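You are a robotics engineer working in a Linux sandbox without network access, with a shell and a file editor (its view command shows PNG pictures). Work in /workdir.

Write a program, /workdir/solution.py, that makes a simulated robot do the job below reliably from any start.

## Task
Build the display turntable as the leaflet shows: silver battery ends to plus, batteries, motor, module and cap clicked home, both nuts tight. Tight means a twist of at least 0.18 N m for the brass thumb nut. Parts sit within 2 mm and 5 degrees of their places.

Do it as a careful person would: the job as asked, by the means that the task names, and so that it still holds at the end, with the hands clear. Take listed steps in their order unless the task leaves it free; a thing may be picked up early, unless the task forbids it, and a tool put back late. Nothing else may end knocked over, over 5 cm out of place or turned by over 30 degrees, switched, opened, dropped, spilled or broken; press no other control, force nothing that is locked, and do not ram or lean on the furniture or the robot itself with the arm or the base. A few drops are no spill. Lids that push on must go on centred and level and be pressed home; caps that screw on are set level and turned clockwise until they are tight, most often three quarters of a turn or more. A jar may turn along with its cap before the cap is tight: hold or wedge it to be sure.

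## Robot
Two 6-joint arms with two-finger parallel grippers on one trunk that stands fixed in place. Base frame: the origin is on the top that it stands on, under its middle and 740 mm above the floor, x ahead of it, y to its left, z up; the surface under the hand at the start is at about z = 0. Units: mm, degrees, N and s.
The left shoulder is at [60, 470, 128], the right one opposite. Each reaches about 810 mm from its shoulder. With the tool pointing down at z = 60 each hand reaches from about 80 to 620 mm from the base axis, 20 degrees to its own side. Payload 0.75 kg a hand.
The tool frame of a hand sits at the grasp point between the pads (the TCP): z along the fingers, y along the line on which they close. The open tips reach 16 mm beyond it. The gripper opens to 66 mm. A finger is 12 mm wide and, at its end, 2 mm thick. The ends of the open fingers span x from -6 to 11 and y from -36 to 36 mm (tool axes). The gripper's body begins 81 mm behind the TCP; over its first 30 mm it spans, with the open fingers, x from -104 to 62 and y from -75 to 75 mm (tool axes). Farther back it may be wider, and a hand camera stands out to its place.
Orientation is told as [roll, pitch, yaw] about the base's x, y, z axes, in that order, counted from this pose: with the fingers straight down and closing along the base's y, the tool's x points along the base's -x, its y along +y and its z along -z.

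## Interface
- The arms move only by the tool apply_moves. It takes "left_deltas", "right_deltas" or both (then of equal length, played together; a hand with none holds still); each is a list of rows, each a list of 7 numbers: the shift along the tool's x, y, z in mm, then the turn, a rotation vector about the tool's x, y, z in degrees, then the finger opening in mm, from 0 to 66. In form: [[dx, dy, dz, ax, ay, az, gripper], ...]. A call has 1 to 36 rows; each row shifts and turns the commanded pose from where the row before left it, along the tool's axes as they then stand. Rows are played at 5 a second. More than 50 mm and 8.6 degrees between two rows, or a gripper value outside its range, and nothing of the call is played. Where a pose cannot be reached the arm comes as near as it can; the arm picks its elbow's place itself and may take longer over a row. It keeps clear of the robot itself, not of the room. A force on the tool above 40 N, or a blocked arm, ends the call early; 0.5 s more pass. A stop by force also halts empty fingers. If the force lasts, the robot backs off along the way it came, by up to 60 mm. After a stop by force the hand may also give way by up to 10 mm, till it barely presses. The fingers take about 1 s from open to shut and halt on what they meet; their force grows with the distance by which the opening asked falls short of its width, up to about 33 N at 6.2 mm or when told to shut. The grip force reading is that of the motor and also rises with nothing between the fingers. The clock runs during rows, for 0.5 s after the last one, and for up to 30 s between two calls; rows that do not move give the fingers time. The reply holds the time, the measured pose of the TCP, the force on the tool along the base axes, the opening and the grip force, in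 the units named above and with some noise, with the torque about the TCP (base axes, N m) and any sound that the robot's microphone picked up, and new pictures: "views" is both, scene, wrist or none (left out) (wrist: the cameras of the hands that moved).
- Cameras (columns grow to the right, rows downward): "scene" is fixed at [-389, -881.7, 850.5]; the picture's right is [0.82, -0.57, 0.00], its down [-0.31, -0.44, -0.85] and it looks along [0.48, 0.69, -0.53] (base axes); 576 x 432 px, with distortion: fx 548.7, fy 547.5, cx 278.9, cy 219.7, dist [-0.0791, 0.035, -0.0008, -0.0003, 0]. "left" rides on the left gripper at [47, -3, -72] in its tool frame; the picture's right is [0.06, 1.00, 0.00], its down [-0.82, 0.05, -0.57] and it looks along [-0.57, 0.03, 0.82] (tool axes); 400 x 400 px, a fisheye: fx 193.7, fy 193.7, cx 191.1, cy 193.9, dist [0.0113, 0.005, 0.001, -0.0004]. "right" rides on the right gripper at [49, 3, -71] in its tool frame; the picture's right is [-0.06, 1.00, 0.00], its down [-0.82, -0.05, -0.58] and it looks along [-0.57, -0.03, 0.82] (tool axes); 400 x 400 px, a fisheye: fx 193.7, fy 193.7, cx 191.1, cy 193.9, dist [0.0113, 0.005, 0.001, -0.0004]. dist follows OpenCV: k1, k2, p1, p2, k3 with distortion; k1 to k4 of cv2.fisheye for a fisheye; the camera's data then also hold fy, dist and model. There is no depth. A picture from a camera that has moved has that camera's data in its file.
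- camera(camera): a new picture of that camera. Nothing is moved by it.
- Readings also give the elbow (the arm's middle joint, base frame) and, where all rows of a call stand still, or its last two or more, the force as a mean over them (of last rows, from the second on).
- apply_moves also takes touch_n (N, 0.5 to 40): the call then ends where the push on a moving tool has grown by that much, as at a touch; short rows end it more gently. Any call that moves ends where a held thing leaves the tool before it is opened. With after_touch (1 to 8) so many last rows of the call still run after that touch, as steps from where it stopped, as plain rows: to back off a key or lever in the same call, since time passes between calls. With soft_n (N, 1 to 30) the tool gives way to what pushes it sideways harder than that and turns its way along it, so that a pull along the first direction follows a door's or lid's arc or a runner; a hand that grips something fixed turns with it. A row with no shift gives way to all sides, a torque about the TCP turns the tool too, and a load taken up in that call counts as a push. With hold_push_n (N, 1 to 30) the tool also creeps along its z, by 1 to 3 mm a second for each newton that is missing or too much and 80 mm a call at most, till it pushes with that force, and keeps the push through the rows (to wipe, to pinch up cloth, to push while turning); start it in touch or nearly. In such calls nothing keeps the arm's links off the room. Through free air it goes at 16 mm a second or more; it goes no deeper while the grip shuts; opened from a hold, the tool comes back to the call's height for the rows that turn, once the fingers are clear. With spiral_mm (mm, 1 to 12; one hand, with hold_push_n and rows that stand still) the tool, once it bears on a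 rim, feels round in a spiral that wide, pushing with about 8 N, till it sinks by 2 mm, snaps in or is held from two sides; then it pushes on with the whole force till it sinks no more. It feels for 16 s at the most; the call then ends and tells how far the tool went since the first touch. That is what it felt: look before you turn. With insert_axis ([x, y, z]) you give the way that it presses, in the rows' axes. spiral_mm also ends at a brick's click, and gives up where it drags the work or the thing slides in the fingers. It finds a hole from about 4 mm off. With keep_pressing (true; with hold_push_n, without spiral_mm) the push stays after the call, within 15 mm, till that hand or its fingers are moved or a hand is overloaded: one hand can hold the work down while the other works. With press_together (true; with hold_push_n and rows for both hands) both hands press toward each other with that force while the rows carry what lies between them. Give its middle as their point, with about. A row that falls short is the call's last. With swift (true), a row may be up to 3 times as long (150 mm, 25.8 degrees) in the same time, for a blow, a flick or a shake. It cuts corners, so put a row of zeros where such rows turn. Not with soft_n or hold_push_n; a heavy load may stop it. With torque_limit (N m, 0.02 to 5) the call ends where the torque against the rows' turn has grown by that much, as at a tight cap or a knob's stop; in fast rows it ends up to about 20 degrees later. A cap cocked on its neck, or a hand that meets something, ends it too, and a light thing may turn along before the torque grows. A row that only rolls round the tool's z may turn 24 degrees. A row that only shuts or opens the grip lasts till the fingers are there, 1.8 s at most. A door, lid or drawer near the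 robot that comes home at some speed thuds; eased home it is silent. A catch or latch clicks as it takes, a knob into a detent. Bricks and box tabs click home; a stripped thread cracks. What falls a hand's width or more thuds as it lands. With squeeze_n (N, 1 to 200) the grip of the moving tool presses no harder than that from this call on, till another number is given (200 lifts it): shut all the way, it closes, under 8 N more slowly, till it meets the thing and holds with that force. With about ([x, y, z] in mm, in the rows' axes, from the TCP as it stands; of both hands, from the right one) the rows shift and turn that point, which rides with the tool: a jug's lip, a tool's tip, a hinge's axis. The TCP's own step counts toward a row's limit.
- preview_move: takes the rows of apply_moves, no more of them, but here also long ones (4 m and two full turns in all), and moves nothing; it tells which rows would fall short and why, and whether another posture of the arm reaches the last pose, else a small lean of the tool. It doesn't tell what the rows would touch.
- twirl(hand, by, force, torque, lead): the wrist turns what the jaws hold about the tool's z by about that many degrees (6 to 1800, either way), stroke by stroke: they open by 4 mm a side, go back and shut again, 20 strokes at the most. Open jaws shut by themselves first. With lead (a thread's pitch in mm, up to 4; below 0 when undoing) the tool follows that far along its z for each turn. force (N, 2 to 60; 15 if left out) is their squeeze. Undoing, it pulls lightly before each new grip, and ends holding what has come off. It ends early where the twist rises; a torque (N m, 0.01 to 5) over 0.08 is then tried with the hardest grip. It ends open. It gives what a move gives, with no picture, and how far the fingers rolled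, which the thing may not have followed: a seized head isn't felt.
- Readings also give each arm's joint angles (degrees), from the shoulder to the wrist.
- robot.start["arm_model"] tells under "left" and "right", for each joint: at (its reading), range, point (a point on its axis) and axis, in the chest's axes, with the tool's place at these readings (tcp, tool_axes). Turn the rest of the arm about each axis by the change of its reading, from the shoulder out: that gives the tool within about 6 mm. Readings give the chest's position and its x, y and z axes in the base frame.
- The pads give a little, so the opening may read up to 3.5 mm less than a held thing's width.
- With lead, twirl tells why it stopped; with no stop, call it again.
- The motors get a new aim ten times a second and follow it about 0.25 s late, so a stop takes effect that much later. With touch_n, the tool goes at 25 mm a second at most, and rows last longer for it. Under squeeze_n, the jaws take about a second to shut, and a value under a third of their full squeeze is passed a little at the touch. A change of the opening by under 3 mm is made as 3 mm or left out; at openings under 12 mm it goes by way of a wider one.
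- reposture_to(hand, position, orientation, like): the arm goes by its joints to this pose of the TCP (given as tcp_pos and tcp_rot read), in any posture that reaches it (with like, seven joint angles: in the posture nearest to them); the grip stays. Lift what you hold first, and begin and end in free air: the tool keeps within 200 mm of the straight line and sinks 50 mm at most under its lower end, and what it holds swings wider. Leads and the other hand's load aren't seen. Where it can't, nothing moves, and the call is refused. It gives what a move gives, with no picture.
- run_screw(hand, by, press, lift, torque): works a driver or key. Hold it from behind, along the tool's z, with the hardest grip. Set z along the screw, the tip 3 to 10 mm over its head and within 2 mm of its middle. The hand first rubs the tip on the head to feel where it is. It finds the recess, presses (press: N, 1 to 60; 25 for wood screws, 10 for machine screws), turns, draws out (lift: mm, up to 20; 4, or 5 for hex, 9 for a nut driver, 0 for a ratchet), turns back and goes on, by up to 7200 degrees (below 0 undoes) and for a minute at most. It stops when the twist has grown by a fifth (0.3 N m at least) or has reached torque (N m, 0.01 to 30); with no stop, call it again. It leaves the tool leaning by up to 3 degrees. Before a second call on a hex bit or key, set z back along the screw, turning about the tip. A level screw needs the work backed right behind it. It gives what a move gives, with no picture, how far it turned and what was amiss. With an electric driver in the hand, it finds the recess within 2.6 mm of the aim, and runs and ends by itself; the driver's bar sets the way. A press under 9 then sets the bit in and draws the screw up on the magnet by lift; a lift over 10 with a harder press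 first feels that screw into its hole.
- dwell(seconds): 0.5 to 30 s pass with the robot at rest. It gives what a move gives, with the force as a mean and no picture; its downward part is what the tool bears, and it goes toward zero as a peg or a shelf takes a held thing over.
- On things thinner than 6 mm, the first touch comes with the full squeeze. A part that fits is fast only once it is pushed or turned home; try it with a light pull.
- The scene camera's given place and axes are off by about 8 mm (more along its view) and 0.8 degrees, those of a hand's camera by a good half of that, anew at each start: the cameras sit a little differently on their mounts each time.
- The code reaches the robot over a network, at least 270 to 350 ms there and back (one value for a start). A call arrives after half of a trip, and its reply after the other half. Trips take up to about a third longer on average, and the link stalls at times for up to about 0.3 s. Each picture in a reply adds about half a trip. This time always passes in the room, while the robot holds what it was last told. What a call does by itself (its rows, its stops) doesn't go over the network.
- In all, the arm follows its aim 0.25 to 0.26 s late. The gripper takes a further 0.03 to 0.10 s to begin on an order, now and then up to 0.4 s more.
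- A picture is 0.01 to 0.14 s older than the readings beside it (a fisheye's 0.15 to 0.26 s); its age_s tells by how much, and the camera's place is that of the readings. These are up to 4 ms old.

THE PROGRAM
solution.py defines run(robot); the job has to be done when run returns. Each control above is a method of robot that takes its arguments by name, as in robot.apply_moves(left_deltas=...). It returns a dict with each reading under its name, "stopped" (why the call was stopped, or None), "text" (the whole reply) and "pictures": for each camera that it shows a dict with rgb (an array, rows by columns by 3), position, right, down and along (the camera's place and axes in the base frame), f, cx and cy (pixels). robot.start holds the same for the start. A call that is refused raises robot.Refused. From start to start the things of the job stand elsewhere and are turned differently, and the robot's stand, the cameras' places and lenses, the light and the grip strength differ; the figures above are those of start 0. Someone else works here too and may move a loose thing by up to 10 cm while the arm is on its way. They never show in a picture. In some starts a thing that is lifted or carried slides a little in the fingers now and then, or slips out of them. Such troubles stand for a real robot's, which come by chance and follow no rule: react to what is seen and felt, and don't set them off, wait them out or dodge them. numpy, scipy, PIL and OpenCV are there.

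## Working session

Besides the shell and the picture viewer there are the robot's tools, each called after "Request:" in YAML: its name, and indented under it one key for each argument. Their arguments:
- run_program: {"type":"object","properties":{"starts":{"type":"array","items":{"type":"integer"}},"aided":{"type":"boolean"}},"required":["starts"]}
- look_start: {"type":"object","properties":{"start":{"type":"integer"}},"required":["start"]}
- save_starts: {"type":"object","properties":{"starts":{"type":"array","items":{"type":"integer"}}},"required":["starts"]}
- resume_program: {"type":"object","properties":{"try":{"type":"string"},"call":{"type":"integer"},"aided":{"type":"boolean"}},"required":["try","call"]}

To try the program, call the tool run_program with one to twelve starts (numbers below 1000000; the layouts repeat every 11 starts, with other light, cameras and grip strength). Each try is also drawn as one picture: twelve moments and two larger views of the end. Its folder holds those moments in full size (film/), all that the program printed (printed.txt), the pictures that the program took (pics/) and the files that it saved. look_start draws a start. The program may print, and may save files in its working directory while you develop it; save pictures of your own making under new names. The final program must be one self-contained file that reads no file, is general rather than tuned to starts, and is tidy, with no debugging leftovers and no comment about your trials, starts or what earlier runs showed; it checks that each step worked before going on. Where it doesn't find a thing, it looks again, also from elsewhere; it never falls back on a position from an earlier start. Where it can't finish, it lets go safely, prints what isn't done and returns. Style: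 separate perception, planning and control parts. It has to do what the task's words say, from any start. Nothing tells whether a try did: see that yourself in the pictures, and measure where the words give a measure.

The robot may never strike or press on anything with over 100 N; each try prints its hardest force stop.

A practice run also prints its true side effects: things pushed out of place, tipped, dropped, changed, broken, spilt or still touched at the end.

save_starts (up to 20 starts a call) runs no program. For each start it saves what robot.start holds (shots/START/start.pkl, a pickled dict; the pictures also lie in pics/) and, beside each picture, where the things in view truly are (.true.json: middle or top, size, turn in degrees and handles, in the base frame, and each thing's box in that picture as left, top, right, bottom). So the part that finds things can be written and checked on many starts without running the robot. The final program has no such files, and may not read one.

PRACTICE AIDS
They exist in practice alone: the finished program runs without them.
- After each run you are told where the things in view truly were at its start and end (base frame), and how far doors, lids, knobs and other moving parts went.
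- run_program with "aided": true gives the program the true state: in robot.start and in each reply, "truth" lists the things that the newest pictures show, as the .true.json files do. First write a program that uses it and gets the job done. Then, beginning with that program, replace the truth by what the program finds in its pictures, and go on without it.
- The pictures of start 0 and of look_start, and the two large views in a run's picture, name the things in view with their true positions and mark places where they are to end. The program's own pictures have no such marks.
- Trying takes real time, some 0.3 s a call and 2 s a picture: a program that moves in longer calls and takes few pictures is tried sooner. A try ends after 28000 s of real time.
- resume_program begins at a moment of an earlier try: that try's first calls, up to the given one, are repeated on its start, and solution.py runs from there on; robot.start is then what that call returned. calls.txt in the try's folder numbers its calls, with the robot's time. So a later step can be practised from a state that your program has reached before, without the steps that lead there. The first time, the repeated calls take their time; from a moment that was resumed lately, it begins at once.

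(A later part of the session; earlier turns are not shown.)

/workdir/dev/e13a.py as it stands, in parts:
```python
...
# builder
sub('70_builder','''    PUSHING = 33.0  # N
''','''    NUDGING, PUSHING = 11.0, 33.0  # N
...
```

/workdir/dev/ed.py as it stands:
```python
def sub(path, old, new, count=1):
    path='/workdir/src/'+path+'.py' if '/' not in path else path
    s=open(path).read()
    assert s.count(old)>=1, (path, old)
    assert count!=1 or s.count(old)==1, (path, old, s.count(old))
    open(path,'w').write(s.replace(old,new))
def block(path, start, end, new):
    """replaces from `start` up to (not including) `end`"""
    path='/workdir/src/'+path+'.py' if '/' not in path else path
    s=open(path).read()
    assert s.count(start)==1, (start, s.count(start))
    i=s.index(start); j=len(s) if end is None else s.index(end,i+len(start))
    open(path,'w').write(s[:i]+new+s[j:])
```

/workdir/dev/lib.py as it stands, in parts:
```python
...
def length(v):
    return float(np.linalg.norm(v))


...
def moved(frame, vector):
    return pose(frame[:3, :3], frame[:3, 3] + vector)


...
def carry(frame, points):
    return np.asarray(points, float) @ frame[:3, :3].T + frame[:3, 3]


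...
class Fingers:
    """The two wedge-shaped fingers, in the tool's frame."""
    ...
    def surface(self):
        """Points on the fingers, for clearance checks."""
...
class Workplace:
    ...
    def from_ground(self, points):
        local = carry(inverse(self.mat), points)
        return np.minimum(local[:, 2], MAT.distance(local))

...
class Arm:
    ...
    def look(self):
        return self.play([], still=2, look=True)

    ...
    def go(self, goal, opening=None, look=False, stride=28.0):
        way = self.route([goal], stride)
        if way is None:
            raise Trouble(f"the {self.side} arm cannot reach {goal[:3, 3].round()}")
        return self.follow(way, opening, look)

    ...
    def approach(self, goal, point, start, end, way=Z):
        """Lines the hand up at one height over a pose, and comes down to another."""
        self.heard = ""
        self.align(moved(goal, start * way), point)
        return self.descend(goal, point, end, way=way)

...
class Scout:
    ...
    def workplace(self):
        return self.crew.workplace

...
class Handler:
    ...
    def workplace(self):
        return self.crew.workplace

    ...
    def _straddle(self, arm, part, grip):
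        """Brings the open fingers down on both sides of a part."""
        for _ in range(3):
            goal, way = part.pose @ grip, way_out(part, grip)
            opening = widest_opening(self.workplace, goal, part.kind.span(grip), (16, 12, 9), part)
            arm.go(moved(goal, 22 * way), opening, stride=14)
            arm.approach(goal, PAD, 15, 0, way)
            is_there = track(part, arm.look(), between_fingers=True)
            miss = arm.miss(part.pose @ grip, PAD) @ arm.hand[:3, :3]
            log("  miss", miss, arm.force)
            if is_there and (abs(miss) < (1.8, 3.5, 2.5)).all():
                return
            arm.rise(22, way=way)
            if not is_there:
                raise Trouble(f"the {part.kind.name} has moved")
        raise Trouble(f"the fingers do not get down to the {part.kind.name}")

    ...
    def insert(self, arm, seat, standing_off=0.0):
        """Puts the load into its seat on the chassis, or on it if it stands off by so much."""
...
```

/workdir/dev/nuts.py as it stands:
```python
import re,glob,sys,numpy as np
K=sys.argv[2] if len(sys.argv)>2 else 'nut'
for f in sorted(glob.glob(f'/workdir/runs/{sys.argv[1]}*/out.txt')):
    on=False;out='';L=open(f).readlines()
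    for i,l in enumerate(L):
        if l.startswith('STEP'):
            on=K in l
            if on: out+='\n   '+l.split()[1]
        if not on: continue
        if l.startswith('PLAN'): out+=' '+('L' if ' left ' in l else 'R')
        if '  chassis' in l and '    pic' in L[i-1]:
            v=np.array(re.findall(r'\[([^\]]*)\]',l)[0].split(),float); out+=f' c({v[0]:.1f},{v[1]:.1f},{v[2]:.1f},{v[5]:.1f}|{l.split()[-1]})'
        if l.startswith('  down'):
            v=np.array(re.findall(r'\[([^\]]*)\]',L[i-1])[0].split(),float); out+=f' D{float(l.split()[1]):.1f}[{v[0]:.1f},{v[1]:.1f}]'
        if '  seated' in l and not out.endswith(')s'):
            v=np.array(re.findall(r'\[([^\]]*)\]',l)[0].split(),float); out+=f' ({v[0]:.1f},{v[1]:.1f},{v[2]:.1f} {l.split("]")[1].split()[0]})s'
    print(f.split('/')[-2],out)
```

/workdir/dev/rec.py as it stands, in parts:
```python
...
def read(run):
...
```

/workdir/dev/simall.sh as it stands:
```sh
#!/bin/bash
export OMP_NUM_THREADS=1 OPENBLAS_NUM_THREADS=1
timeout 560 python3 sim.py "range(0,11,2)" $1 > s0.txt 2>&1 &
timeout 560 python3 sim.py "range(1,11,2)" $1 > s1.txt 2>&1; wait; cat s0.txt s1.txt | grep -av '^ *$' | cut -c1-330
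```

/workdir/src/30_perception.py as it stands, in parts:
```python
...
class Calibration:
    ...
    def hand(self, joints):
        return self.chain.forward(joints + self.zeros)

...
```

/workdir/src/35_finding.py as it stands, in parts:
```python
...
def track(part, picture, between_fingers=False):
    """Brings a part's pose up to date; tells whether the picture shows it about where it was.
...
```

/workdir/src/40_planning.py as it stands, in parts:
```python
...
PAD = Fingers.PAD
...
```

```bash
cd /workdir; python3 - <<'EOF'
import sys; sys.path.insert(0,'dev')
from ed import *
sub('70_builder','''            arm.go(moved(goal, 22 * way), opening, stride=14)
            arm.approach(goal, PAD, 15, 0, way)
            is_there = track(part, arm.look(), between_fingers=True)
            miss = arm.miss(part.pose @ grip, PAD) @ arm.hand[:3, :3]
''','''            short = np.clip(1 - self.workplace.from_ground(carry(goal, Fingers(opening).surface())).min(), 0, 2.5)
            arm.go(moved(goal, 22 * way), opening, stride=14)
            arm.approach(goal, PAD, 15, short, way)
            is_there = track(part, arm.look(), between_fingers=True)
            miss = (arm.miss(part.pose @ grip, PAD) + short * way) @ arm.hand[:3, :3]
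''')
sub('70_builder','''"""Brings the open fingers down on both sides of a part."""''','''"""Brings the open fingers down on both sides of a part, stopping short of the ground."""''')
EOF
cat dev/m_full.py dev/x_edge.py > dev/m_edge.py; python3 build.py dev/m_edge.py; cd dev; time ./simall.sh 3 2>&1 | tail -14; python3 nuts.py 040 2>&1 | tail -20
```

```text
4 3 22s rows 5428 battery:l7/14
6 3 27s rows 5531 battery:l8/18 ball:l9/20
8 3 29s rows 6462 battery:l8/14 blue gear:r5/0->[175. -30.] red gear:r5/0->[175. -30.] platter:r6/0->[127. -75.] cap:l7/21
10 3 23s rows 5591 battery:l8/14 
  !  tight travel 56 [298.  13.  92.] [ 62. 229.  88.] 9 12 30
   ball:l5/13
1 3 29s rows 6778 blue gear:r5/0->[175.  15.] red gear:r5/0->[175.  15.] platter:r6/6->[127.  75.] cap:r5/0->[187.   0.]
3 3 32s rows 5835 battery:l8/18 nut:l5/0->[187.   0.] ball:l6/21
5 3 27s rows 5742 battery:l7/18 nut:l6/0->[187.   0.] ball:l5/14
7 3 30s rows 6672 battery:l8/14 blue gear:r5/0->[175.  15.] red gear:r5/0->[175.  15.] platter:r6/7->[127.  75.] cap:r5/0->[187.   0.]
9 3 99s rows 6494 battery:l7/18 module:l16/31->[139. 105.] blue gear:l5/14 red gear:r5/0->[175.  15.] nut:rinf 
  !TROUBLE no way to grip the nut is free
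  FAIL nut [array([ 325., -117.,   10.])] no way to grip the nut is free
   platter:r6/0->[127. -75.] cap:r5/0->[187.   0.]
   9 R c(0.2,-0.4,-0.1,-0.2|163) D6.2[-0.2,-0.1] (0.0,0.2,6.4 0.72)s
   10 L c(0.5,0.0,-0.5,-0.1|113) D5.3[0.7,-1.7] (-0.0,0.3,6.3 0.75)s
040_start58 
040_start59 
040_start60 
040_start61 
040_start62 
   9 L c(-0.1,-1.4,0.5,0.3|203) D5.6[-0.0,-0.1] (0.6,-0.1,4.8 0.75)s
   10 L c(0.1,0.8,0.1,0.1|111) D5.1[0.5,0.2] (0.4,0.7,5.5 0.75)s
040_start63 
   9 L c(-0.2,0.7,0.4,-0.0|198) D6.4[-0.6,-0.2] (0.0,0.1,5.7 0.76)s
   10 L c(0.7,-0.3,-0.3,-0.2|93) D6.1[-0.1,0.3] (-0.9,-0.7,6.3 0.77)s
040_start64 
   9 L c(0.2,-0.3,0.1,0.2|180) D5.8[0.7,0.4] (1.6,0.1,5.9 0.74)s
   10 R c(0.6,0.3,0.7,-0.1|226) D4.5[1.0,1.4] (0.8,-0.1,4.8 0.74)s
040_start65 
040_start66 
   9 L c(0.4,-0.2,0.3,-0.3|206) D5.5[-0.2,0.3] (0.2,0.7,6.1 0.68)s
   10 L c(-0.2,0.2,-0.7,-0.1|181) D5.3[0.6,-0.6] (-0.2,1.0,5.8 0.71)s
040_start67 
real	4m7.894s
user	7m30.586s
sys	0m0.546s
```

```bash
cd /workdir/dev; cat sim.py | head -90; cat simall.sh
```

```text
"""kinematic dry run of the Builder: python3 sim.py LAYOUTS [seed] ; seed>0 displaces parts at random"""
import sys,pickle,time,lib
from lib import *
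np.set_printoptions(precision=0,suppress=True,linewidth=200)
KINDS={k.name:k for k,_ in LEAFLET}
OUT=[]; V='-v' in sys.argv
def log(*a):
    if a[0]=='PLAN':
        if V or a[3]>4: OUT.append(f"{a[1]}:{a[2][0]}{a[3]:.0f}"+(f"/{a[4][0]:.0f}" if a[4] else '')+(f"w{a[4][1]:.0f}" if a[4] and a[4][1]!=KINDS[a[1]].width else '')+(f"->{a[5][0][:2]}" if a[5] else ''))
    elif a[0] in('TROUBLE','  tight travel','  no view'): OUT.append('\n  !'+' '.join(f'{x:.0f}' if isinstance(x,float) else str(x) for x in a)+'\n  ')
lib.log=log; lib.print=lambda *a:None
class Fake:
    def __init__(s,start): s.start=start
    class Refused(Exception): pass
class Pic:
    def __init__(s,arm): s.hand=arm.hand
B=[None]; WORST=[0,'']; ROWS=[0]
def settle(arm,aim):
    arm.aim=aim; arm.joints=aim-arm.chain.dead_band(aim)[0]; arm.width=max(arm.opening,arm.span if arm.load else getattr(arm,'between',0) if arm.opening==0 else 0)
def _send(s,steps,aim,look=False,**o): ROWS[0]+=len(steps)+4; settle(s,aim)
Arm._send=_send; Arm.picture=lambda s:Pic(s)
def reposture(s,j): settle(s,np.array(j)); s.knows_aim=True
Arm.reposture=reposture
def body(s,f):
    W=carry(f,[(-6,89,-74),(-6,-89,-74),(-19,0,-70),(43,0,-119)])-s.chain.shoulder*(X+Y)
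    return np.linalg.norm(np.maximum(np.c_[np.hypot(W[:,0],W[:,1])-110,W[:,2]-103],0),axis=1).min()<5
Arm.meets_own_body=body
def put(s,frame):
    q=s.solve(frame,s.joints)
    if q is None: raise Stopped('out of reach')
    settle(s,s.chain.holding(q))
def descend(s,goal,point,height,**o): height=max(height,0); put(s,moved(goal,height*Z)); ROWS[0]+=40; return height
Arm.descend=descend; Arm.align=lambda s,goal,point,**k: put(s,goal)
def push(s,goal,point,limit,lowest=0): s.heard='snap'; return 0
Arm.push=push
_follow=Arm.follow
def follow(s,way,opening=None,look=False):
    for q in way:
        if body(s,s.calibration.hand(q)): OUT.append(f'\n  !body {s.calibration.hand(q)[:3,3]}\n  '); break
    return _follow(s,way,opening,look)
Arm.follow=follow
lib.track=lambda part,pic,**k: True; lib.find_grasp=lambda k,e,p:e; lib.find_slide=lambda *a:None; lib.refit_chassis=lambda w,*a:Fit(w.chassis,1,None,300)
lib.find_in_seat=lambda w,k,seat,p,play: np.zeros(6); lib.find_post=lambda *a: np.zeros(3); lib.square_turn=lambda s,g,p: spin(RNG.uniform(0,90)); lib.shows_hole=lambda part,p: part.pose[:3,2]@TRUE[0]>0
TRUE=[None]
def inspect(s,arm,part):
    s.crew.close_views(arm,part.position+part.kind.height*Z,part.kind.viewing_distance)
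    if 20<tilt_of(part.pose)<40 and getattr(part,'first',None) is None: part.pose=shift(*part.position[:2],s.workplace.floor(part.position))
    if 97<tilt_of(part.pose)<106 and part.score==1: part.pose=moved(pose(turn_between(part.pose[:3,2],part.pose[:3,2]*(X+Y))@part.pose[:3,:3],part.position),-0.5*Z)
    if part.kind is CAP: TRUE[0]=part.pose[:3,2]; s._tell_ends(arm,part,[None])
    return part
Scout.inspect=inspect
_pick=Handler.pick
def pick(s,arm,part,grip): arm.between=part.kind.span(grip); _pick(s,arm,part,grip)
Handler.pick=pick
def drive(s):
    s.scout.seat_error(s.arm,NUT,s.seat); s.come_down(6,150); s.arm.roll(300); s.arm.rise(20); s.come_down(.3,30); s.arm.rise(20); return True
NutDriver.drive=drive
def survey(s): raise Trouble('survey')
def go(n,seed):
    global RNG; RNG=np.random.default_rng(seed*100+n)
    C,parts=pickle.load(open('/workdir/dev/layouts.pkl','rb'))[n]
    b=Builder(Fake(pickle.load(open(f'/workdir/shots/{n}/start.pkl','rb')))); w=b.crew.workplace=Workplace(C)
    w.loose=[Part(KINDS[k],f) for k,f in parts]
    for p in w.loose: p.first=1
    if seed:
        for i in RNG.permutation(16)[:8]:
            p=w.loose[i]
            for _ in range(30):
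                c=p.position+RNG.uniform(40,100)*circle(360)[RNG.integers(360)]; fl=w.floor(c+p.kind.radius*circle(16)); c[2]=fl[0]
                f=shift(*c)@spin(RNG.uniform(0,360)); sk=carry(f,p.kind.shape.skin)
                if np.ptp(fl)==0 and all(w.could_lie_at(x) for x in sk[::3]) and w.room(np.vstack([sk,c+7*Z]),p).min()>10 and min(length((c-a.chain.shoulder)[:2]) for a in b.crew.arms)<560: p.pose=f; break
    if '-t' in sys.argv:
        for p in w.loose:
            if p.kind in (MODULE,NUT,CAP,MOTOR) and tilt_of(p.pose)<5:
                p.pose=shift(*p.position[:2],w.floor(p.position))@spin(RNG.uniform(0,360))@p.kind.tipped(RNG.choice([90,180] if p.kind is not MOTOR else [90]),RNG.choice([0,90]) if p.kind is MODULE else 0)
    for a in b.crew.arms: a.reposture(a.solve(rest_pose(a)))
    OUT.clear(); ROWS[0]=0; t=time.time(); fails=[]
    Scout.survey=survey
    for kind,seat in LEAFLET:
        try: b.install(kind,seat)
        except Trouble as e:
            OUT.append(f'\n  FAIL {kind.name} {[p.position for p in w.candidates(kind)]} {e}\n  '); c=w.candidates(kind)
            if c: w.forget(c[0])
            w.built.append(Part(kind,C@seat))
            for a in b.crew.arms: a.load=None
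    b.withdraw()
    o=[]; 
    for x in OUT:
        if x not in o: o.append(x)
    print(n,seed,f'{time.time()-t:.0f}s rows {ROWS[0]}',' '.join(o).replace('\n   \n','\n'),flush=True)
#!/bin/bash
export OMP_NUM_THREADS=1 OPENBLAS_NUM_THREADS=1
timeout 560 python3 sim.py "range(0,11,2)" $1 > s0.txt 2>&1 &
timeout 560 python3 sim.py "range(1,11,2)" $1 > s1.txt 2>&1; wait; cat s0.txt s1.txt | grep -av '^ *$' | cut -c1-330
```

```bash
cd /workdir/dev; cat > t206.py <<'EOF'
import sys; sys.argv=['x']
src=open('sim.py').read().split("if __name__")[0].split("\nfor n in")[0]
exec(src)
_pd=lib.plan_delivery
def pd(w,arm,arms,part,T):
    r=_pd(w,arm,arms,part,T)
    if r.grip is None:
        print(part.kind.name,part.position,[(p.kind.name,p.position,round(length(p.position-part.position))) for p in w.loose if length(p.position-part.position)<140], w.chassis[:3,3])
        import os; os._exit(0)
    return r
lib.plan_delivery=pd
import functools,builtins; print=functools.partial(builtins.print,flush=True)
go(9,3)
EOF
tail -3 sim.py; python3 t206.py
```

```text
if __name__=='__main__':
    for n in eval(sys.argv[1]):
        go(n,int(sys.argv[2]) if len(sys.argv)>2 and sys.argv[2][0]!='-' else 0)
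nut [ 325. -117.   10.] [('platter', array([ 355., -151.,   10.]), 46), ('nut', array([ 325., -117.,   10.]), 0)] [363. 110.   0.]
```

Request:
run_program:
  starts: [68,69,70,71,72,73,74,75,76,77,78]
  aided: true

```text
start 68: the program ran to its end; ended at 3239 s after 1330 calls; force stops 0; side effects: none; picture: runs/041_start68/film.png
truly, at the start (base frame, mm): white gear middle [272.0, -208.0, 17.0], turned -14.0 degrees; yellow gear middle [217.0, -131.0, 17.0], turned 87.0 degrees; blue gear middle [443.0, -332.0, 17.0], turned 150.0 degrees; red drive gear middle [358.0, -348.0, 39.0], turned -90.0 degrees; clear top plate middle [423.0, 285.0, 18.0], turned -90.0 degrees; steel ball middle [302.0, 315.0, 17.0], turned -150.0 degrees; steel ball middle [247.0, 137.0, 17.0], turned 128.0 degrees; steel ball middle [66.0, 220.0, 7.0], turned -81.0 degrees; black platter middle [418.0, -215.0, 19.0], turned -90.0 degrees; green battery middle [248.0, 458.0, 7.0], turned -1.0 degrees; green battery middle [255.0, 355.0, 17.0], turned -90.0 degrees; brass thumb nut middle [206.0, 75.0, 11.0], turned -21.0 degrees; brass thumb nut middle [205.0, -209.0, 11.0], turned 115.0 degrees; round motor middle [286.0, 229.0, 22.0], turned -134.0 degrees; speed module middle [383.0, 417.0, 16.0], turned 77.0 degrees; silver centre cap middle [501.0, -401.0, 11.0], turned 76.0 degrees
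truly, at the end (base frame, mm): white gear middle [334.0, -30.0, 47.0], turned -5.0 degrees; yellow gear middle [362.0, -44.0, 52.0], turned 86.0 degrees; red drive gear middle [363.0, 10.0, 84.0], turned -45.0 degrees; clear top plate middle [362.0, 10.0, 76.0], turned -90.0 degrees; steel ball middle [337.0, 55.0, 80.0], turned -180.0 degrees; steel ball middle [415.0, 11.0, 80.0], turned 116.0 degrees; steel ball middle [337.0, -35.0, 80.0], turned -68.0 degrees; black platter middle [363.0, 10.0, 95.0], turned -45.0 degrees; brass thumb nut middle [421.0, -68.0, 79.0], turned 36.0 degrees; brass thumb nut middle [304.0, 88.0, 79.0], turned -36.0 degrees; round motor middle [194.0, 205.0, 13.0], turned -90.0 degrees; silver centre cap middle [363.0, 10.0, 111.0], turned -153.0 degrees; yellow paint bottle middle [381.0, -694.0, 41.0], turned -90.0 degrees; needle oil bottle middle [325.0, -694.0, 31.0], turned -90.0 degrees; small colour cup middle [439.0, -694.0, 24.0], turned -90.0 degrees; green paint bottle middle [381.0, -752.0, 41.0], turned -90.0 degrees
Trying again: the motor is not where it was seen.
Trying again: no motor is to be seen.
Trying again: no motor is to be seen.
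Trying again: no motor is to be seen.
Trying again: the motor is not where it was seen.
Trying again: no motor is to be seen.
Trying again: no motor is to be seen.
FAILED motor
Trying again: the ball is not where it was seen.
Trying again: the ball is not where it was seen.

start 69: the program ran to its end; ended at 2991 s after 1840 calls; force stops 0; side effects: none; picture: runs/041_start69/film.png
truly, at the start (base frame, mm): white gear middle [213.0, -395.0, 17.0], turned -90.0 degrees; yellow gear middle [207.0, -180.0, 17.0], turned 25.0 degrees; blue gear middle [235.0, -311.0, 17.0], turned -5.0 degrees; red drive gear middle [476.0, -430.0, 36.0], turned 32.0 degrees; clear top plate middle [433.0, 306.0, 18.0], turned -171.0 degrees; steel ball middle [433.0, 192.0, 17.0], turned 55.0 degrees; steel ball middle [203.0, 112.0, 17.0], turned -179.0 degrees; steel ball middle [401.0, 193.0, 17.0], turned -162.0 degrees; black platter middle [368.0, -265.0, 19.0], turned -90.0 degrees; green battery middle [229.0, 351.0, 17.0], turned -179.0 degrees; green battery middle [191.0, 273.0, 19.0], turned 26.0 degrees; brass thumb nut middle [308.0, 148.0, 17.0], turned 23.0 degrees; brass thumb nut middle [273.0, 104.0, 17.0], turned -88.0 degrees; round motor middle [222.0, 172.0, 22.0], turned 51.0 degrees; speed module middle [174.0, 72.0, 19.0], turned -123.0 degrees; silver centre cap middle [332.0, -388.0, 17.0], turned 36.0 degrees
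truly, at the end (base frame, mm): white gear middle [284.0, -80.0, 47.0], turned -59.0 degrees; yellow gear middle [312.0, -94.0, 52.0], turned 25.0 degrees; clear top plate middle [313.0, -40.0, 76.0], turned -90.0 degrees; black platter middle [313.0, -40.0, 95.0], turned -91.0 degrees; brass thumb nut middle [371.0, -118.0, 79.0], turned 74.0 degrees; brass thumb nut middle [255.0, 38.0, 79.0], turned -103.0 degrees; silver centre cap middle [313.0, -40.0, 111.0], turned 16.0 degrees; yellow paint bottle middle [331.0, -744.0, 41.0], turned -90.0 degrees; small colour cup middle [389.0, -744.0, 24.0], turned -90.0 degrees; needle oil bottle middle [275.0, -744.0, 31.0], turned -90.0 degrees; green paint bottle middle [331.0, -802.0, 41.0], turned -90.0 degrees; turntable chassis middle [313.0, -40.0, 47.0], turned -90.0 degrees
Trying again: the cap has not stayed in its seat.
Trying again: the cap is not where it was seen.
Trying again: the cap is not where it was seen.

start 70: the program ran to its end; ended at 2563 s after 1383 calls; force stops 0; side effects: none; picture: runs/041_start70/film.png
truly, at the start (base frame, mm): white gear middle [349.0, -186.0, 17.0], turned -80.0 degrees; yellow gear middle [168.0, -155.0, 17.0], turned -155.0 degrees; blue gear middle [226.0, -228.0, 17.0], turned -72.0 degrees; red drive gear middle [317.0, -301.0, 39.0], turned 100.0 degrees; clear top plate middle [373.0, 335.0, 18.0], turned -90.0 degrees; steel ball middle [267.0, 452.0, 17.0], turned -16.0 degrees; steel ball middle [163.0, 95.0, 17.0], turned 37.0 degrees; steel ball middle [239.0, 294.0, 17.0], turned -116.0 degrees; black platter middle [451.0, -330.0, 19.0], turned 169.0 degrees; green battery middle [164.0, 203.0, 17.0], turned 8.0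 degrees; green battery middle [134.0, 153.0, 7.0], turned -92.0 degrees; brass thumb nut middle [242.0, 185.0, 17.0], turned -114.0 degrees; brass thumb nut middle [187.0, -8.0, 17.0], turned -135.0 degrees; round motor middle [188.0, 346.0, 22.0], turned 131.0 degrees; speed module middle [212.0, 467.0, 16.0], turned 78.0 degrees; silver centre cap middle [450.0, -198.0, 17.0], turned -35.0 degrees
truly, at the end (base frame, mm): yellow gear middle [311.0, 5.0, 52.0], turned -170.0 degrees; clear top plate middle [313.0, 59.0, 76.0], turned -91.0 degrees; black platter middle [313.0, 59.0, 95.0], turned -143.0 degrees; brass thumb nut middle [255.0, 138.0, 79.0], turned -128.0 degrees; brass thumb nut middle [370.0, -19.0, 79.0], turned -160.0 degrees; round motor middle [276.0, 50.0, 32.0], turned 120.0 degrees; silver centre cap middle [313.0, 59.0, 111.0], turned -45.0 degrees; yellow paint bottle middle [331.0, -644.0, 41.0], turned -90.0 degrees; small colour cup middle [389.0, -644.0, 24.0], turned -90.0 degrees; needle oil bottle middle [275.0, -644.0, 31.0], turned -90.0 degrees; green paint bottle middle [331.0, -702.0, 41.0], turned -90.0 degrees; cleaner bottle middle [331.0, -760.0, 44.0], turned -90.0 degrees; airbrush middle [267.0, -770.0, 17.0], turned -90.0 degrees; airbrush project board middle [411.0, -760.0, 5.0], turned -90.0 degrees; airbrush caddy middle [502.0, -760.0, 21.0], turned -90.0 degrees; turntable chassis middle [313.0, 60.0, 47.0], turned -90.0 degrees
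Trying again: the ball is not where it was seen.
Trying again: the cap has moved.

start 71: the program ran to its end; ended at 2847 s after 1504 calls; force stops 0; side effects: none; picture: runs/041_start71/film.png
truly, at the start (base frame, mm): white gear middle [243.0, -73.0, 17.0], turned -168.0 degrees; yellow gear middle [208.0, -146.0, 15.0], turned -131.0 degrees; blue gear middle [337.0, -271.0, 17.0], turned -20.0 degrees; red drive gear middle [351.0, -141.0, 39.0], turned -39.0 degrees; clear top plate middle [460.0, 339.0, 18.0], turned 178.0 degrees; steel ball middle [260.0, 63.0, 17.0], turned -13.0 degrees; steel ball middle [314.0, 145.0, 17.0], turned 155.0 degrees; steel ball middle [346.0, 161.0, 17.0], turned 14.0 degrees; black platter middle [505.0, -367.0, 19.0], turned 18.0 degrees; green battery middle [280.0, 284.0, 17.0], turned -148.0 degrees; green battery middle [214.0, 396.0, 17.0], turned -137.0 degrees; brass thumb nut middle [237.0, 263.0, 17.0], turned -41.0 degrees; brass thumb nut middle [214.0, 159.0, 17.0], turned 102.0 degrees; round motor middle [250.0, 100.0, 22.0], turned -91.0 degrees; speed module middle [279.0, 422.0, 9.0], turned -3.0 degrees; silver centre cap middle [265.0, -400.0, 11.0], turned -20.0 degrees
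truly, at the end (base frame, mm): white gear middle [335.0, -30.0, 47.0], turned -169.0 degrees; yellow gear middle [363.0, -44.0, 52.0], turned 127.0 degrees; clear top plate middle [364.0, 11.0, 76.0], turned -89.0 degrees; steel ball middle [338.0, -34.0, 80.0], turned 32.0 degrees; black platter middle [364.0, 11.0, 95.0], turned 65.0 degrees; brass thumb nut middle [422.0, -67.0, 79.0], turned -16.0 degrees; brass thumb nut middle [305.0, 88.0, 79.0], turned -24.0 degrees; silver centre cap middle [364.0, 11.0, 111.0], turned 127.0 degrees; yellow paint bottle middle [381.0, -694.0, 41.0], turned -90.0 degrees; needle oil bottle middle [325.0, -694.0, 31.0], turned -90.0 degrees; small colour cup middle [439.0, -694.0, 24.0], turned -90.0 degrees; green paint bottle middle [381.0, -752.0, 41.0], turned -90.0 degrees; cleaner bottle middle [381.0, -810.0, 44.0], turned -90.0 degrees; airbrush middle [317.0, -820.0, 17.0], turned -90.0 degrees
Trying again: the yellow gear has moved.
Trying again: the yellow gear is not where it was seen.

start 72: the program ran to its end; ended at 3246 s after 1624 calls; force stops 0; side effects: none; picture: runs/041_start72/film.png
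truly, at the start (base frame, mm): white gear middle [205.0, -433.0, 17.0], turned 127.0 degrees; yellow gear middle [234.0, -191.0, 17.0], turned 45.0 degrees; blue gear middle [213.0, -310.0, 17.0], turned -90.0 degrees; red drive gear middle [342.0, -391.0, 39.0], turned -25.0 degrees; clear top plate middle [373.0, 235.0, 18.0], turned -90.0 degrees; steel ball middle [278.0, 359.0, 17.0], turned -75.0 degrees; steel ball middle [168.0, 334.0, 17.0], turned 150.0 degrees; steel ball middle [152.0, -33.0, 7.0], turned 77.0 degrees; black platter middle [368.0, -265.0, 19.0], turned -90.0 degrees; green battery middle [209.0, 267.0, 17.0], turned 175.0 degrees; green battery middle [225.0, 334.0, 17.0], turned 92.0 degrees; brass thumb nut middle [305.0, 97.0, 17.0], turned -41.0 degrees; brass thumb nut middle [200.0, -119.0, 17.0], turned 120.0 degrees; round motor middle [185.0, 88.0, 22.0], turned 16.0 degrees; speed module middle [179.0, 174.0, 19.0], turned 167.0 degrees; silver centre cap middle [457.0, -413.0, 17.0], turned 50.0 degrees
truly, at the end (base frame, mm): white gear middle [283.0, -81.0, 47.0], turned 171.0 degrees; yellow gear middle [310.0, -96.0, 52.0], turned 41.0 degrees; red drive gear middle [312.0, -41.0, 84.0], turned 18.0 degrees; clear top plate middle [312.0, -42.0, 76.0], turned -91.0 degrees; steel ball middle [285.0, -86.0, 80.0], turned -73.0 degrees; steel ball middle [289.0, 3.0, 80.0], turned -18.0 degrees; steel ball middle [365.0, -43.0, 80.0], turned 91.0 degrees; black platter middle [313.0, -41.0, 95.0], turned -73.0 degrees; brass thumb nut middle [368.0, -121.0, 79.0], turned 8.0 degrees; brass thumb nut middle [256.0, 38.0, 79.0], turned 139.0 degrees; speed module middle [105.0, 156.0, 9.0], turned 40.0 degrees; silver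 centre cap middle [312.0, -41.0, 111.0], turned 171.0 degrees; yellow paint bottle middle [331.0, -744.0, 41.0], turned -90.0 degrees; needle oil bottle middle [275.0, -744.0, 31.0], turned -90.0 degrees; small colour cup middle [389.0, -744.0, 24.0], turned -90.0 degrees; green paint bottle middle [331.0, -802.0, 41.0], turned -90.0 degrees
Trying again: the module is not where it was seen.
Trying again: the module is not where it was seen.
Trying again: the module is not where it was seen.
FAILED module

start 73: the program ran to its end; ended at 2532 s after 1224 calls; force stops 0; side effects: none; picture: runs/041_start73/film.png
truly, at the start (base frame, mm): white gear middle [270.0, -298.0, 15.0], turned -121.0 degrees; yellow gear middle [224.0, -137.0, 17.0], turned -127.0 degrees; blue gear middle [257.0, -219.0, 17.0], turned -113.0 degrees; red drive gear middle [401.0, -243.0, 39.0], turned 79.0 degrees; clear top plate middle [493.0, 419.0, 18.0], turned -173.0 degrees; steel ball middle [252.0, 285.0, 17.0], turned 171.0 degrees; steel ball middle [220.0, 277.0, 17.0], turned 20.0 degrees; steel ball middle [240.0, 30.0, 17.0], turned 88.0 degrees; black platter middle [418.0, -115.0, 19.0], turned -90.0 degrees; green battery middle [304.0, 552.0, 7.0], turned -148.0 degrees; green battery middle [309.0, 425.0, 17.0], turned -6.0 degrees; brass thumb nut middle [220.0, 323.0, 17.0], turned -65.0 degrees; brass thumb nut middle [278.0, -47.0, 17.0], turned -43.0 degrees; round motor middle [219.0, 453.0, 22.0], turned 105.0 degrees; speed module middle [361.0, 249.0, 19.0], turned -105.0 degrees; silver centre cap middle [496.0, -242.0, 17.0], turned -69.0 degrees
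truly, at the end (base frame, mm): white gear middle [334.0, 70.0, 47.0], turned 35.0 degrees; yellow gear middle [362.0, 56.0, 52.0], turned -128.0 degrees; clear top plate middle [363.0, 111.0, 76.0], turned -90.0 degrees; black platter middle [362.0, 110.0, 95.0], turned -23.0 degrees; brass thumb nut middle [305.0, 188.0, 79.0], turned -106.0 degrees; brass thumb nut middle [421.0, 32.0, 79.0], turned -135.0 degrees; silver centre cap middle [363.0, 110.0, 111.0], turned 5.0 degrees; yellow paint bottle middle [381.0, -594.0, 41.0], turned -90.0 degrees; needle oil bottle middle [325.0, -594.0, 31.0], turned -90.0 degrees; small colour cup middle [439.0, -594.0, 24.0], turned -90.0 degrees; green paint bottle middle [381.0, -652.0, 41.0], turned -90.0 degrees; cleaner bottle middle [381.0, -710.0, 44.0], turned -90.0 degrees; airbrush middle [317.0, -720.0, 17.0], turned -90.0 degrees; airbrush project board middle [461.0, -710.0, 5.0], turned -90.0 degrees; red paint bottle middle [381.0, -768.0, 41.0], turned -90.0 degrees; turntable chassis middle [363.0, 110.0, 47.0], turned -90.0 degrees

start 74: the program ran to its end; ended at 3417 s after 1772 calls; force stops 0; side effects: none; picture: runs/041_start74/film.png
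truly, at the start (base frame, mm): white gear middle [286.0, -273.0, 17.0], turned 76.0 degrees; yellow gear middle [202.0, -33.0, 14.0], turned 154.0 degrees; blue gear middle [508.0, -254.0, 17.0], turned -112.0 degrees; red drive gear middle [382.0, -266.0, 39.0], turned 158.0 degrees; clear top plate middle [496.0, 440.0, 18.0], turned 3.0 degrees; steel ball middle [235.0, 426.0, 17.0], turned 172.0 degrees; steel ball middle [113.0, 144.0, 7.0], turned -82.0 degrees; steel ball middle [206.0, 240.0, 7.0], turned 117.0 degrees; black platter middle [347.0, -72.0, 19.0], turned 88.0 degrees; green battery middle [325.0, 249.0, 17.0], turned 3.0 degrees; green battery middle [251.0, 567.0, 7.0], turned 168.0 degrees; brass thumb nut middle [217.0, 186.0, 17.0], turned 124.0 degrees; brass thumb nut middle [285.0, 370.0, 17.0], turned -91.0 degrees; round motor middle [258.0, 259.0, 22.0], turned 104.0 degrees; speed module middle [228.0, 315.0, 19.0], turned -50.0 degrees; silver centre cap middle [271.0, -208.0, 17.0], turned -104.0 degrees
truly, at the end (base frame, mm): yellow gear middle [362.0, 57.0, 52.0], turned 51.0 degrees; clear top plate middle [363.0, 111.0, 77.0], turned -90.0 degrees; black platter middle [363.0, 111.0, 95.0], turned 141.0 degrees; brass thumb nut middle [304.0, 189.0, 79.0], turned 115.0 degrees; brass thumb nut middle [421.0, 34.0, 80.0], turned -65.0 degrees; silver centre cap middle [363.0, 111.0, 111.0], turned 21.0 degrees; yellow paint bottle middle [381.0, -594.0, 41.0], turned -90.0 degrees; needle oil bottle middle [325.0, -594.0, 31.0], turned -90.0 degrees; small colour cup middle [439.0, -594.0, 24.0], turned -90.0 degrees; green paint bottle middle [381.0, -652.0, 41.0], turned -90.0 degrees; cleaner bottle middle [381.0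, -710.0, 44.0], turned -90.0 degrees; airbrush middle [318.0, -720.0, 17.0], turned -90.0 degrees; airbrush project board middle [461.0, -710.0, 5.0], turned -90.0 degrees; red paint bottle middle [381.0, -768.0, 41.0], turned -90.0 degrees; turntable chassis middle [363.0, 111.0, 47.0], turned -90.0 degrees; turntable project board middle [363.0, 111.0, 7.0], turned -90.0 degrees
Trying again: the nut has moved.
Trying again: the nut is not where it was seen.
Trying again: the nut does not run down its thread.
Trying again: the fingers missed the nut.
Trying again: the nut does not run down its thread.
FAILED nut
Trying again: the cap has moved.
Trying again: the cap has moved.

start 75: the program ran to its end; ended at 2662 s after 1333 calls; force stops 0; side effects: none; picture: runs/041_start75/film.png
truly, at the start (base frame, mm): white gear middle [284.0, -236.0, 17.0], turned 71.0 degrees; yellow gear middle [240.0, 6.0, 17.0], turned 96.0 degrees; blue gear middle [226.0, -135.0, 17.0], turned 89.0 degrees; red drive gear middle [356.0, -302.0, 37.0], turned 174.0 degrees; clear top plate middle [423.0, 385.0, 18.0], turned -90.0 degrees; steel ball middle [335.0, 241.0, 17.0], turned 148.0 degrees; steel ball middle [204.0, 87.0, 7.0], turned -14.0 degrees; steel ball middle [301.0, 235.0, 17.0], turned 162.0 degrees; black platter middle [418.0, -115.0, 19.0], turned -90.0 degrees; green battery middle [325.0, 470.0, 17.0], turned -81.0 degrees; green battery middle [223.0, 292.0, 17.0], turned 152.0 degrees; brass thumb nut middle [311.0, -20.0, 17.0], turned 33.0 degrees; brass thumb nut middle [206.0, 202.0, 12.0], turned 66.0 degrees; round motor middle [233.0, 354.0, 22.0], turned 126.0 degrees; speed module middle [207.0, 438.0, 16.0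], turned -44.0 degrees; silver centre cap middle [434.0, -278.0, 17.0], turned -104.0 degrees
truly, at the end (base frame, mm): clear top plate middle [363.0, 110.0, 76.0], turned -91.0 degrees; black platter middle [363.0, 109.0, 95.0], turned 32.0 degrees; brass thumb nut middle [305.0, 188.0, 79.0], turned -24.0 degrees; brass thumb nut middle [421.0, 31.0, 79.0], turned 143.0 degrees; silver centre cap middle [363.0, 110.0, 111.0], turned -23.0 degrees; yellow paint bottle middle [381.0, -594.0, 41.0], turned -90.0 degrees; needle oil bottle middle [325.0, -594.0, 31.0], turned -90.0 degrees; small colour cup middle [439.0, -594.0, 24.0], turned -90.0 degrees; green paint bottle middle [381.0, -652.0, 41.0], turned -90.0 degrees; cleaner bottle middle [381.0, -710.0, 44.0], turned -90.0 degrees; airbrush middle [317.0, -720.0, 17.0], turned -90.0 degrees; airbrush project board middle [461.0, -710.0, 5.0], turned -90.0 degrees; red paint bottle middle [381.0, -768.0, 41.0], turned -90.0 degrees; turntable chassis middle [363.0, 110.0, 47.0], turned -90.0 degrees; turntable project board middle [363.0, 110.0, 7.0], turned -90.0 degrees; airbrush caddy middle [552.0, -710.0, 21.0], turned -90.0 degrees

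start 76: the program ran to its end; ended at 3035 s after 1797 calls; force stops 0; side effects: none; picture: runs/041_start76/film.png
truly, at the start (base frame, mm): white gear middle [266.0, -382.0, 17.0], turned -93.0 degrees; yellow gear middle [181.0, -132.0, 17.0], turned -110.0 degrees; blue gear middle [171.0, -275.0, 17.0], turned -70.0 degrees; red drive gear middle [358.0, -399.0, 39.0], turned -70.0 degrees; clear top plate middle [360.0, 353.0, 18.0], turned 95.0 degrees; steel ball middle [438.0, 225.0, 17.0], turned -40.0 degrees; steel ball middle [270.0, 102.0, 17.0], turned 60.0 degrees; steel ball middle [232.0, 105.0, 17.0], turned 135.0 degrees; black platter middle [388.0, -279.0, 19.0], turned -179.0 degrees; green battery middle [211.0, 161.0, 17.0], turned 38.0 degrees; green battery middle [375.0, 206.0, 17.0], turned -89.0 degrees; brass thumb nut middle [165.0, 32.0, 17.0], turned -82.0 degrees; brass thumb nut middle [245.0, -262.0, 17.0], turned -60.0 degrees; round motor middle [309.0, 154.0, 22.0], turned 24.0 degrees; speed module middle [154.0, 197.0, 15.0], turned 169.0 degrees; silver centre cap middle [434.0, -413.0, 17.0], turned 171.0 degrees
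truly, at the end (base frame, mm): white gear middle [285.0, -80.0, 47.0], turned -63.0 degrees; yellow gear middle [311.0, -94.0, 52.0], turned -126.0 degrees; clear top plate middle [313.0, -40.0, 76.0], turned -90.0 degrees; black platter middle [313.0, -40.0, 95.0], turned -110.0 degrees; brass thumb nut middle [255.0, 38.0, 79.0], turned -107.0 degrees; brass thumb nut middle [371.0, -118.0, 79.0], turned 2.0 degrees; silver centre cap middle [313.0, -40.0, 111.0], turned -45.0 degrees; yellow paint bottle middle [331.0, -744.0, 41.0], turned -90.0 degrees; small colour cup middle [389.0, -744.0, 24.0], turned -90.0 degrees; needle oil bottle middle [275.0, -744.0, 31.0], turned -90.0 degrees; green paint bottle middle [331.0, -802.0, 41.0], turned -90.0 degrees
Trying again: the motor has moved.
Trying again: the right arm stopped: stopped in row 6 (right hand): the held thing left the tool; the commanded pose is now the measured one.

start 77: the program ran to its end; ended at 2464 s after 1193 calls; force stops 0; side effects: none; picture: runs/041_start77/film.png
truly, at the start (base frame, mm): white gear middle [213.0, -245.0, 17.0], turned -90.0 degrees; yellow gear middle [210.0, -42.0, 17.0], turned 170.0 degrees; blue gear middle [283.0, -176.0, 17.0], turned 153.0 degrees; red drive gear middle [288.0, -263.0, 39.0], turned -123.0 degrees; clear top plate middle [373.0, 385.0, 18.0], turned -90.0 degrees; steel ball middle [249.0, 297.0, 17.0], turned 125.0 degrees; steel ball middle [262.0, 229.0, 17.0], turned -174.0 degrees; steel ball middle [180.0, 25.0, 17.0], turned -162.0 degrees; black platter middle [468.0, -258.0, 18.0], turned -87.0 degrees; green battery middle [209.0, 522.0, 7.0], turned -12.0 degrees; green battery middle [189.0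, 285.0, 17.0], turned -1.0 degrees; brass thumb nut middle [241.0, 411.0, 17.0], turned -171.0 degrees; brass thumb nut middle [183.0, 188.0, 17.0], turned -92.0 degrees; round motor middle [224.0, 340.0, 22.0], turned 77.0 degrees; speed module middle [158.0, 120.0, 17.0], turned -134.0 degrees; silver centre cap middle [476.0, -141.0, 11.0], turned 87.0 degrees
truly, at the end (base frame, mm): clear top plate middle [313.0, 111.0, 76.0], turned -90.0 degrees; black platter middle [313.0, 111.0, 95.0], turned -58.0 degrees; brass thumb nut middle [255.0, 189.0, 79.0], turned 115.0 degrees; brass thumb nut middle [371.0, 33.0, 79.0], turned -19.0 degrees; silver centre cap middle [313.0, 110.0, 111.0], turned -146.0 degrees; yellow paint bottle middle [331.0, -594.0, 41.0], turned -90.0 degrees; needle oil bottle middle [275.0, -594.0, 31.0], turned -90.0 degrees; small colour cup middle [389.0, -594.0, 24.0], turned -90.0 degrees; green paint bottle middle [331.0, -652.0, 41.0], turned -90.0 degrees; cleaner bottle middle [331.0, -710.0, 44.0], turned -90.0 degrees; airbrush middle [268.0, -720.0, 17.0], turned -90.0 degrees; airbrush project board middle [411.0, -710.0, 5.0], turned -90.0 degrees; red paint bottle middle [331.0, -768.0, 41.0], turned -90.0 degrees; airbrush caddy middle [502.0, -710.0, 21.0], turned -90.0 degrees; turntable chassis middle [313.0, 111.0, 47.0], turned -90.0 degrees; turntable project board middle [313.0, 110.0, 7.0], turned -90.0 degrees
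Trying again: the left arm stopped: stopped in row 3 (left hand): the held thing left the tool; the commanded pose is now the measured one.
Trying again: the yellow gear has moved.
Trying again: the yellow gear is not where it was seen.
Trying again: the ball is not where it was seen.
Trying again: the cap has moved.

start 78: the program ran to its end; ended at 3477 s after 1743 calls; force stops 0; side effects: none; picture: runs/041_start78/film.png
truly, at the start (base frame, mm): white gear middle [518.0, -288.0, 16.0], turned 86.0 degrees; yellow gear middle [225.0, -63.0, 17.0], turned 19.0 degrees; blue gear middle [228.0, -137.0, 17.0], turned -9.0 degrees; red drive gear middle [382.0, -257.0, 39.0], turned -45.0 degrees; clear top plate middle [423.0, 385.0, 18.0], turned -90.0 degrees; steel ball middle [202.0, 93.0, 7.0], turned 99.0 degrees; steel ball middle [246.0, 240.0, 17.0], turned -90.0 degrees; steel ball middle [238.0, 303.0, 17.0], turned 110.0 degrees; black platter middle [418.0, -115.0, 19.0], turned -90.0 degrees; green battery middle [308.0, 249.0, 17.0], turned 150.0 degrees; green battery middle [203.0, 197.0, 7.0], turned -87.0 degrees; brass thumb nut middle [257.0, 140.0, 17.0], turned -126.0 degrees; brass thumb nut middle [288.0, -100.0, 17.0], turned 127.0 degrees; round motor middle [247.0, 410.0, 22.0], turned -13.0 degrees; speed module middle [241.0, 18.0, 19.0], turned 39.0 degrees; silver centre cap middle [319.0, -154.0, 17.0], turned 151.0 degrees
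truly, at the end (base frame, mm): yellow gear middle [361.0, 56.0, 52.0], turned 36.0 degrees; clear top plate middle [362.0, 110.0, 76.0], turned -90.0 degrees; black platter middle [362.0, 110.0, 95.0], turned -64.0 degrees; brass thumb nut middle [305.0, 189.0, 79.0], turned 163.0 degrees; brass thumb nut middle [420.0, 32.0, 79.0], turned -151.0 degrees; silver centre cap middle [362.0, 110.0, 111.0], turned 83.0 degrees; yellow paint bottle middle [381.0, -594.0, 41.0], turned -90.0 degrees; needle oil bottle middle [325.0, -594.0, 31.0], turned -90.0 degrees; small colour cup middle [439.0, -594.0, 24.0], turned -90.0 degrees; green paint bottle middle [381.0, -652.0, 41.0], turned -90.0 degrees; cleaner bottle middle [381.0, -710.0, 44.0], turned -90.0 degrees; airbrush middle [318.0, -720.0, 17.0], turned -90.0 degrees; airbrush project board middle [461.0, -710.0, 5.0], turned -90.0 degrees; red paint bottle middle [381.0, -768.0, 41.0], turned -90.0 degrees; turntable chassis middle [362.0, 110.0, 47.0], turned -90.0 degrees; turntable project board middle [363.0, 110.0, 7.0], turned -90.0 degrees
Trying again: the motor is not where it was seen.
Trying again: the motor has moved.
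Trying again: the motor is not where it was seen.
Trying again: the cap has moved.
Trying again: the cap does not go into its place.
Trying again: the cap does not go into its place.
Trying again: the cap has moved.
```

```bash
cd /workdir; awk '/^STEP 10 /{f=1} /^STEP 11 /{f=0} f' runs/041_start74/out.txt | grep -v "glide\|SURVEY" | cut -c1-200 | head -120
```

```text
STEP 10 nut call 1043 sim 1853.20 wall 1217.84 cpu 101.93
  inspect left [('nut', [202.8, 379.0, 7.0], 66, np.float64(0.41)), ('ball', [226.8, 427.5, 9.9], 0, np.float64(0.56))]
  strays [([200.0, 384.0, 17.0], 96, np.float64(0.48)), ([183.0, 378.0, 10.0], 90, np.float64(0.47)), ([200.0, 381.0, 17.0], 97, np.float64(0.45))]
PLAN nut left 15.48 (102.0, 26) (array([176.63,  23.74,  14.01]), 95.86471261046849)
  track [-0.84 -0.5  -0.02 -0.74 -1.01  0.  ] 0.33 0.26 101
TROUBLE the nut has moved
  inspect left [('ball', [226.7, 426.6, 11.8], 0, np.float64(0.55))]
  strays [([200.0, 378.0, 15.0], 89, np.float64(0.38)), ([200.0, 378.0, 15.0], 89, np.float64(0.37)), ([200.0, 378.0, 15.0], 89, np.float64(0.37))]
  strays [([200.0, 378.0, 13.0], 89, np.float64(0.42)), ([200.0, 378.0, 13.0], 89, np.float64(0.42)), ([200.0, 376.0, 9.0], 56, np.float64(0.34))]
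TROUBLE the nut is not where it was seen
  inspect left [('ball', [227.1, 427.2, 9.8], 0, np.float64(0.48))]
  strays [([182.0, 378.0, 14.0], 91, np.float64(0.47)), ([200.0, 378.0, 14.0], 90, np.float64(0.43)), ([200.0, 378.0, 13.0], 90, np.float64(0.43))]
PLAN nut left 8.92 (62.0, 26) (array([172.15,  30.  ,   3.07]), 25.999999999999996)
  track [-0.61  0.01 -0.03  0.26 -0.12  0.  ] 0.52 0.41 60
  track [ 3.47 -0.71 -0.    0.15 -0.18 -0.  ] 0.51 0.40 60
  miss [-2.   -1.01  3.07] [ 0.7  -0.68  2.65]
  track [ 1.62  0.22 -0.13  0.1  -0.14  0.  ] 0.52 0.42 60
  miss [-0.24 -0.08  2.04] [ 0.73 -1.    3.31]
  closed 24.90 [ 0.34 -0.16  1.69]
  inhand [-0.27  0.02  0.26  0.09 -1.22 -0.06] 0.62 0.61
    pic 1151 held [11.55 -0.19 19.21] tilt 25.43 w 24.90 [([183.0, 29.0, 46.0], 154)] 
  inspect left [('nut', [172.4, 31.5, -3.3], 0, np.float64(0.58))]
PLAN nut left 1.45 (6.0, 26) None
  track [-0.28  0.03 -0.15  0.05  0.23  0.  ] 0.58 0.4978027 99
  track [-0.29  0.43 -0.33  0.17  0.11  0.  ] 0.57 0.5583551 99
  miss [ 0.46 -0.13 -0.34] [ 0.11 -1.16  2.73]
  closed 24.90 [ 0.89 -2.3   5.4 ]
  inhand [  1.1   -4.26  -0.43 -27.82  -7.45   0.02] 0.54 0.56
    pic 1183 held [ 2.49 -0.04 20.81] tilt 0.10 w 24.90 [([418.0, 33.0, 124.0], 179)] ERR left nut| -0.07 -0.79 -5.45 -0.52 -0.60
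  chassis [ 0.75 -0.39 -0.4  -0.02  0.05  0.11] 0.64 181
  post [-0.12  0.28 -0.  ] 0.38 108
  at [-0.04 -0.22 11.49]
  down 2.57 
  chassis [ 0.31  0.32 -0.17 -0.    0.06  0.1 ] 0.64 432
  seated [-0.05  0.16 -3.06  0.28 -0.53 -0.  ] 0.68 1.00 183
  chassis [ 0.03  0.06 -0.35 -0.05 -0.02 -0.08] 0.64 417
  seated [ 0.09  0.24 -3.13  1.08 -0.64  0.  ] 0.68 1.00 185
  grip [-0.28  0.72  1.13]
  stroke 0.30 [-1.16  1.07  1.76] -153.37 0.08 24.80
  grip [-0.54  0.76  0.74]
  stroke 0.30 [-0.09  0.69  1.11] -153.53 0.10 24.80
  grip [-0.23  0.01  0.48]
  stroke 0.30 [ 1.71 -0.25  0.93] -153.42 0.05 24.30
  grip [ 0.71 -0.82 -0.25]
  stroke 0.30 [ 1.32 -0.45 -0.85] -153.24 0.11 24.30
  grip [ 0.06  0.88 -0.79]
  stroke 0.30 [-0.21  0.51  4.09] -153.27 0.09 24.10
  grip [0.84 0.02 1.27]
  stroke 0.30 [0.79 0.27 1.65] -153.09 0.09 24.10
  grip [-0.32  0.15  1.1 ]
  stroke 0.30 [0.1  0.16 1.3 ] -153.03 0.11 24.10
  grip [ 0.95 -1.01  1.75]
  stroke 0.30 [0.34 0.24 1.39] -153.04 0.09 24.10
  grip [-0.76  0.05 -0.2 ]
  stroke 0.30 [-0.62  0.37  0.11] -152.91 0.11 24.40
  grip [-0.08  0.36  0.19]
  stroke 0.30 [0.24 0.54 0.59] -152.75 0.11 24.30
  grip [-0.18  0.42 -1.02]
  stroke 0.30 [ 0.14  0.74 -0.81] -152.55 0.10 24.30
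  grip [-0.56  1.12  1.03]
  stroke 0.30 [-0.53  0.54  1.3 ] -152.45 0.10 24.30
TROUBLE the nut does not run down its thread
  chassis [-0.18 -0.26  0.46 -0.02  0.04  0.01] 0.63 445
  seated [ 0.27  0.87 -3.45  1.87 -1.94 -0.01] 0.68 1.00 175
  grip [0.04 0.34 1.1 ]
  stroke 0.30 [-1.62  1.46  2.17] -153.36 0.08 24.40
  grip [-0.53 -0.72 -0.38]
  stroke 0.30 [ 0.79  0.46 -0.19] -153.33 0.10 24.40
  grip [0.14 1.09 0.17]
  stroke 0.30 [0.89 0.46 0.31] -153.44 0.11 24.30
  grip [ 0.39  0.38 -0.93]
  stroke 0.30 [-0.39  1.03  2.2 ] -153.83 0.09 24.40
  grip [ 0.09 -0.96 -0.5 ]
  stroke 0.30 [ 1.53 -0.1  -0.54] -153.70 0.10 24.30
  grip [-0.21  0.98  0.17]
  stroke 0.30 [0.35 1.16 2.16] -153.60 0.07 24.30
  grip [ 1.36 -0.16  0.58]
  stroke 0.30 [0.49 0.16 0.71] -153.49 0.08 24.30
  grip [0.82 0.18 1.71]
TROUBLE the fingers missed the nut
  chassis [ 0.4   0.2   0.22 -0.01  0.07  0.25] 0.66 434
  seated [ 0.05  0.48 -4.28  1.43 -1.19 -0.  ] 0.70 1.00 173
  grip [ 0.56 -0.45  0.49]
  stroke 0.30 [ 0.88  0.86 -1.  ] -153.26 0.08 24.30
  grip [0.13 0.43 1.3 ]
  stroke 0.30 [0.79 0.58 1.37] -153.19 0.08 24.10
  grip [0.52 0.71 0.73]
  stroke 0.30 [0.55 0.58 1.42] -153.63 0.05 24.30
  grip [ 0.06  0.28 -0.39]
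  stroke 0.30 [0.17 0.62 0.13] -153.47 0.08 24.30
  grip [ 0.03 -0.46  0.6 ]
  stroke 0.30 [0.96 0.33 0.69] -153.67 0.09 24.10
  grip [ 0.11  0.91 -0.17]
  stroke 0.30 [0.07 0.71 2.43] -153.87 0.09 24.10
  grip [ 0.5  -0.16  1.38]
  stroke 0.30 [0.85 0.43 0.48] -153.81 0.10 24.30
  grip [-0.28  1.05 -0.35]
  stroke 0.30 [0.27 0.43 0.59] -153.73 0.09 24.10
  grip [ 0.55  0.71 -0.98]
  stroke 0.30 [ 0.9   0.2  -0.69] -153.69 0.09 24.30
  grip [-0.08  0.27  0.61]
  stroke 0.30 [1.   0.21 0.78] -153.65 0.09 24.10
  grip [ 1.14  0.11 -0.04]
  stroke 0.30 [-0.09  1.    1.12] -153.46 0.02 24.10
  grip [-0.58  0.75 -0.05]
  stroke 0.30 [-0.09  1.19  1.73] -153.74 0.09 24.30
TROUBLE the nut does not run down its thread
FAILED the nut does not run down its thread
```

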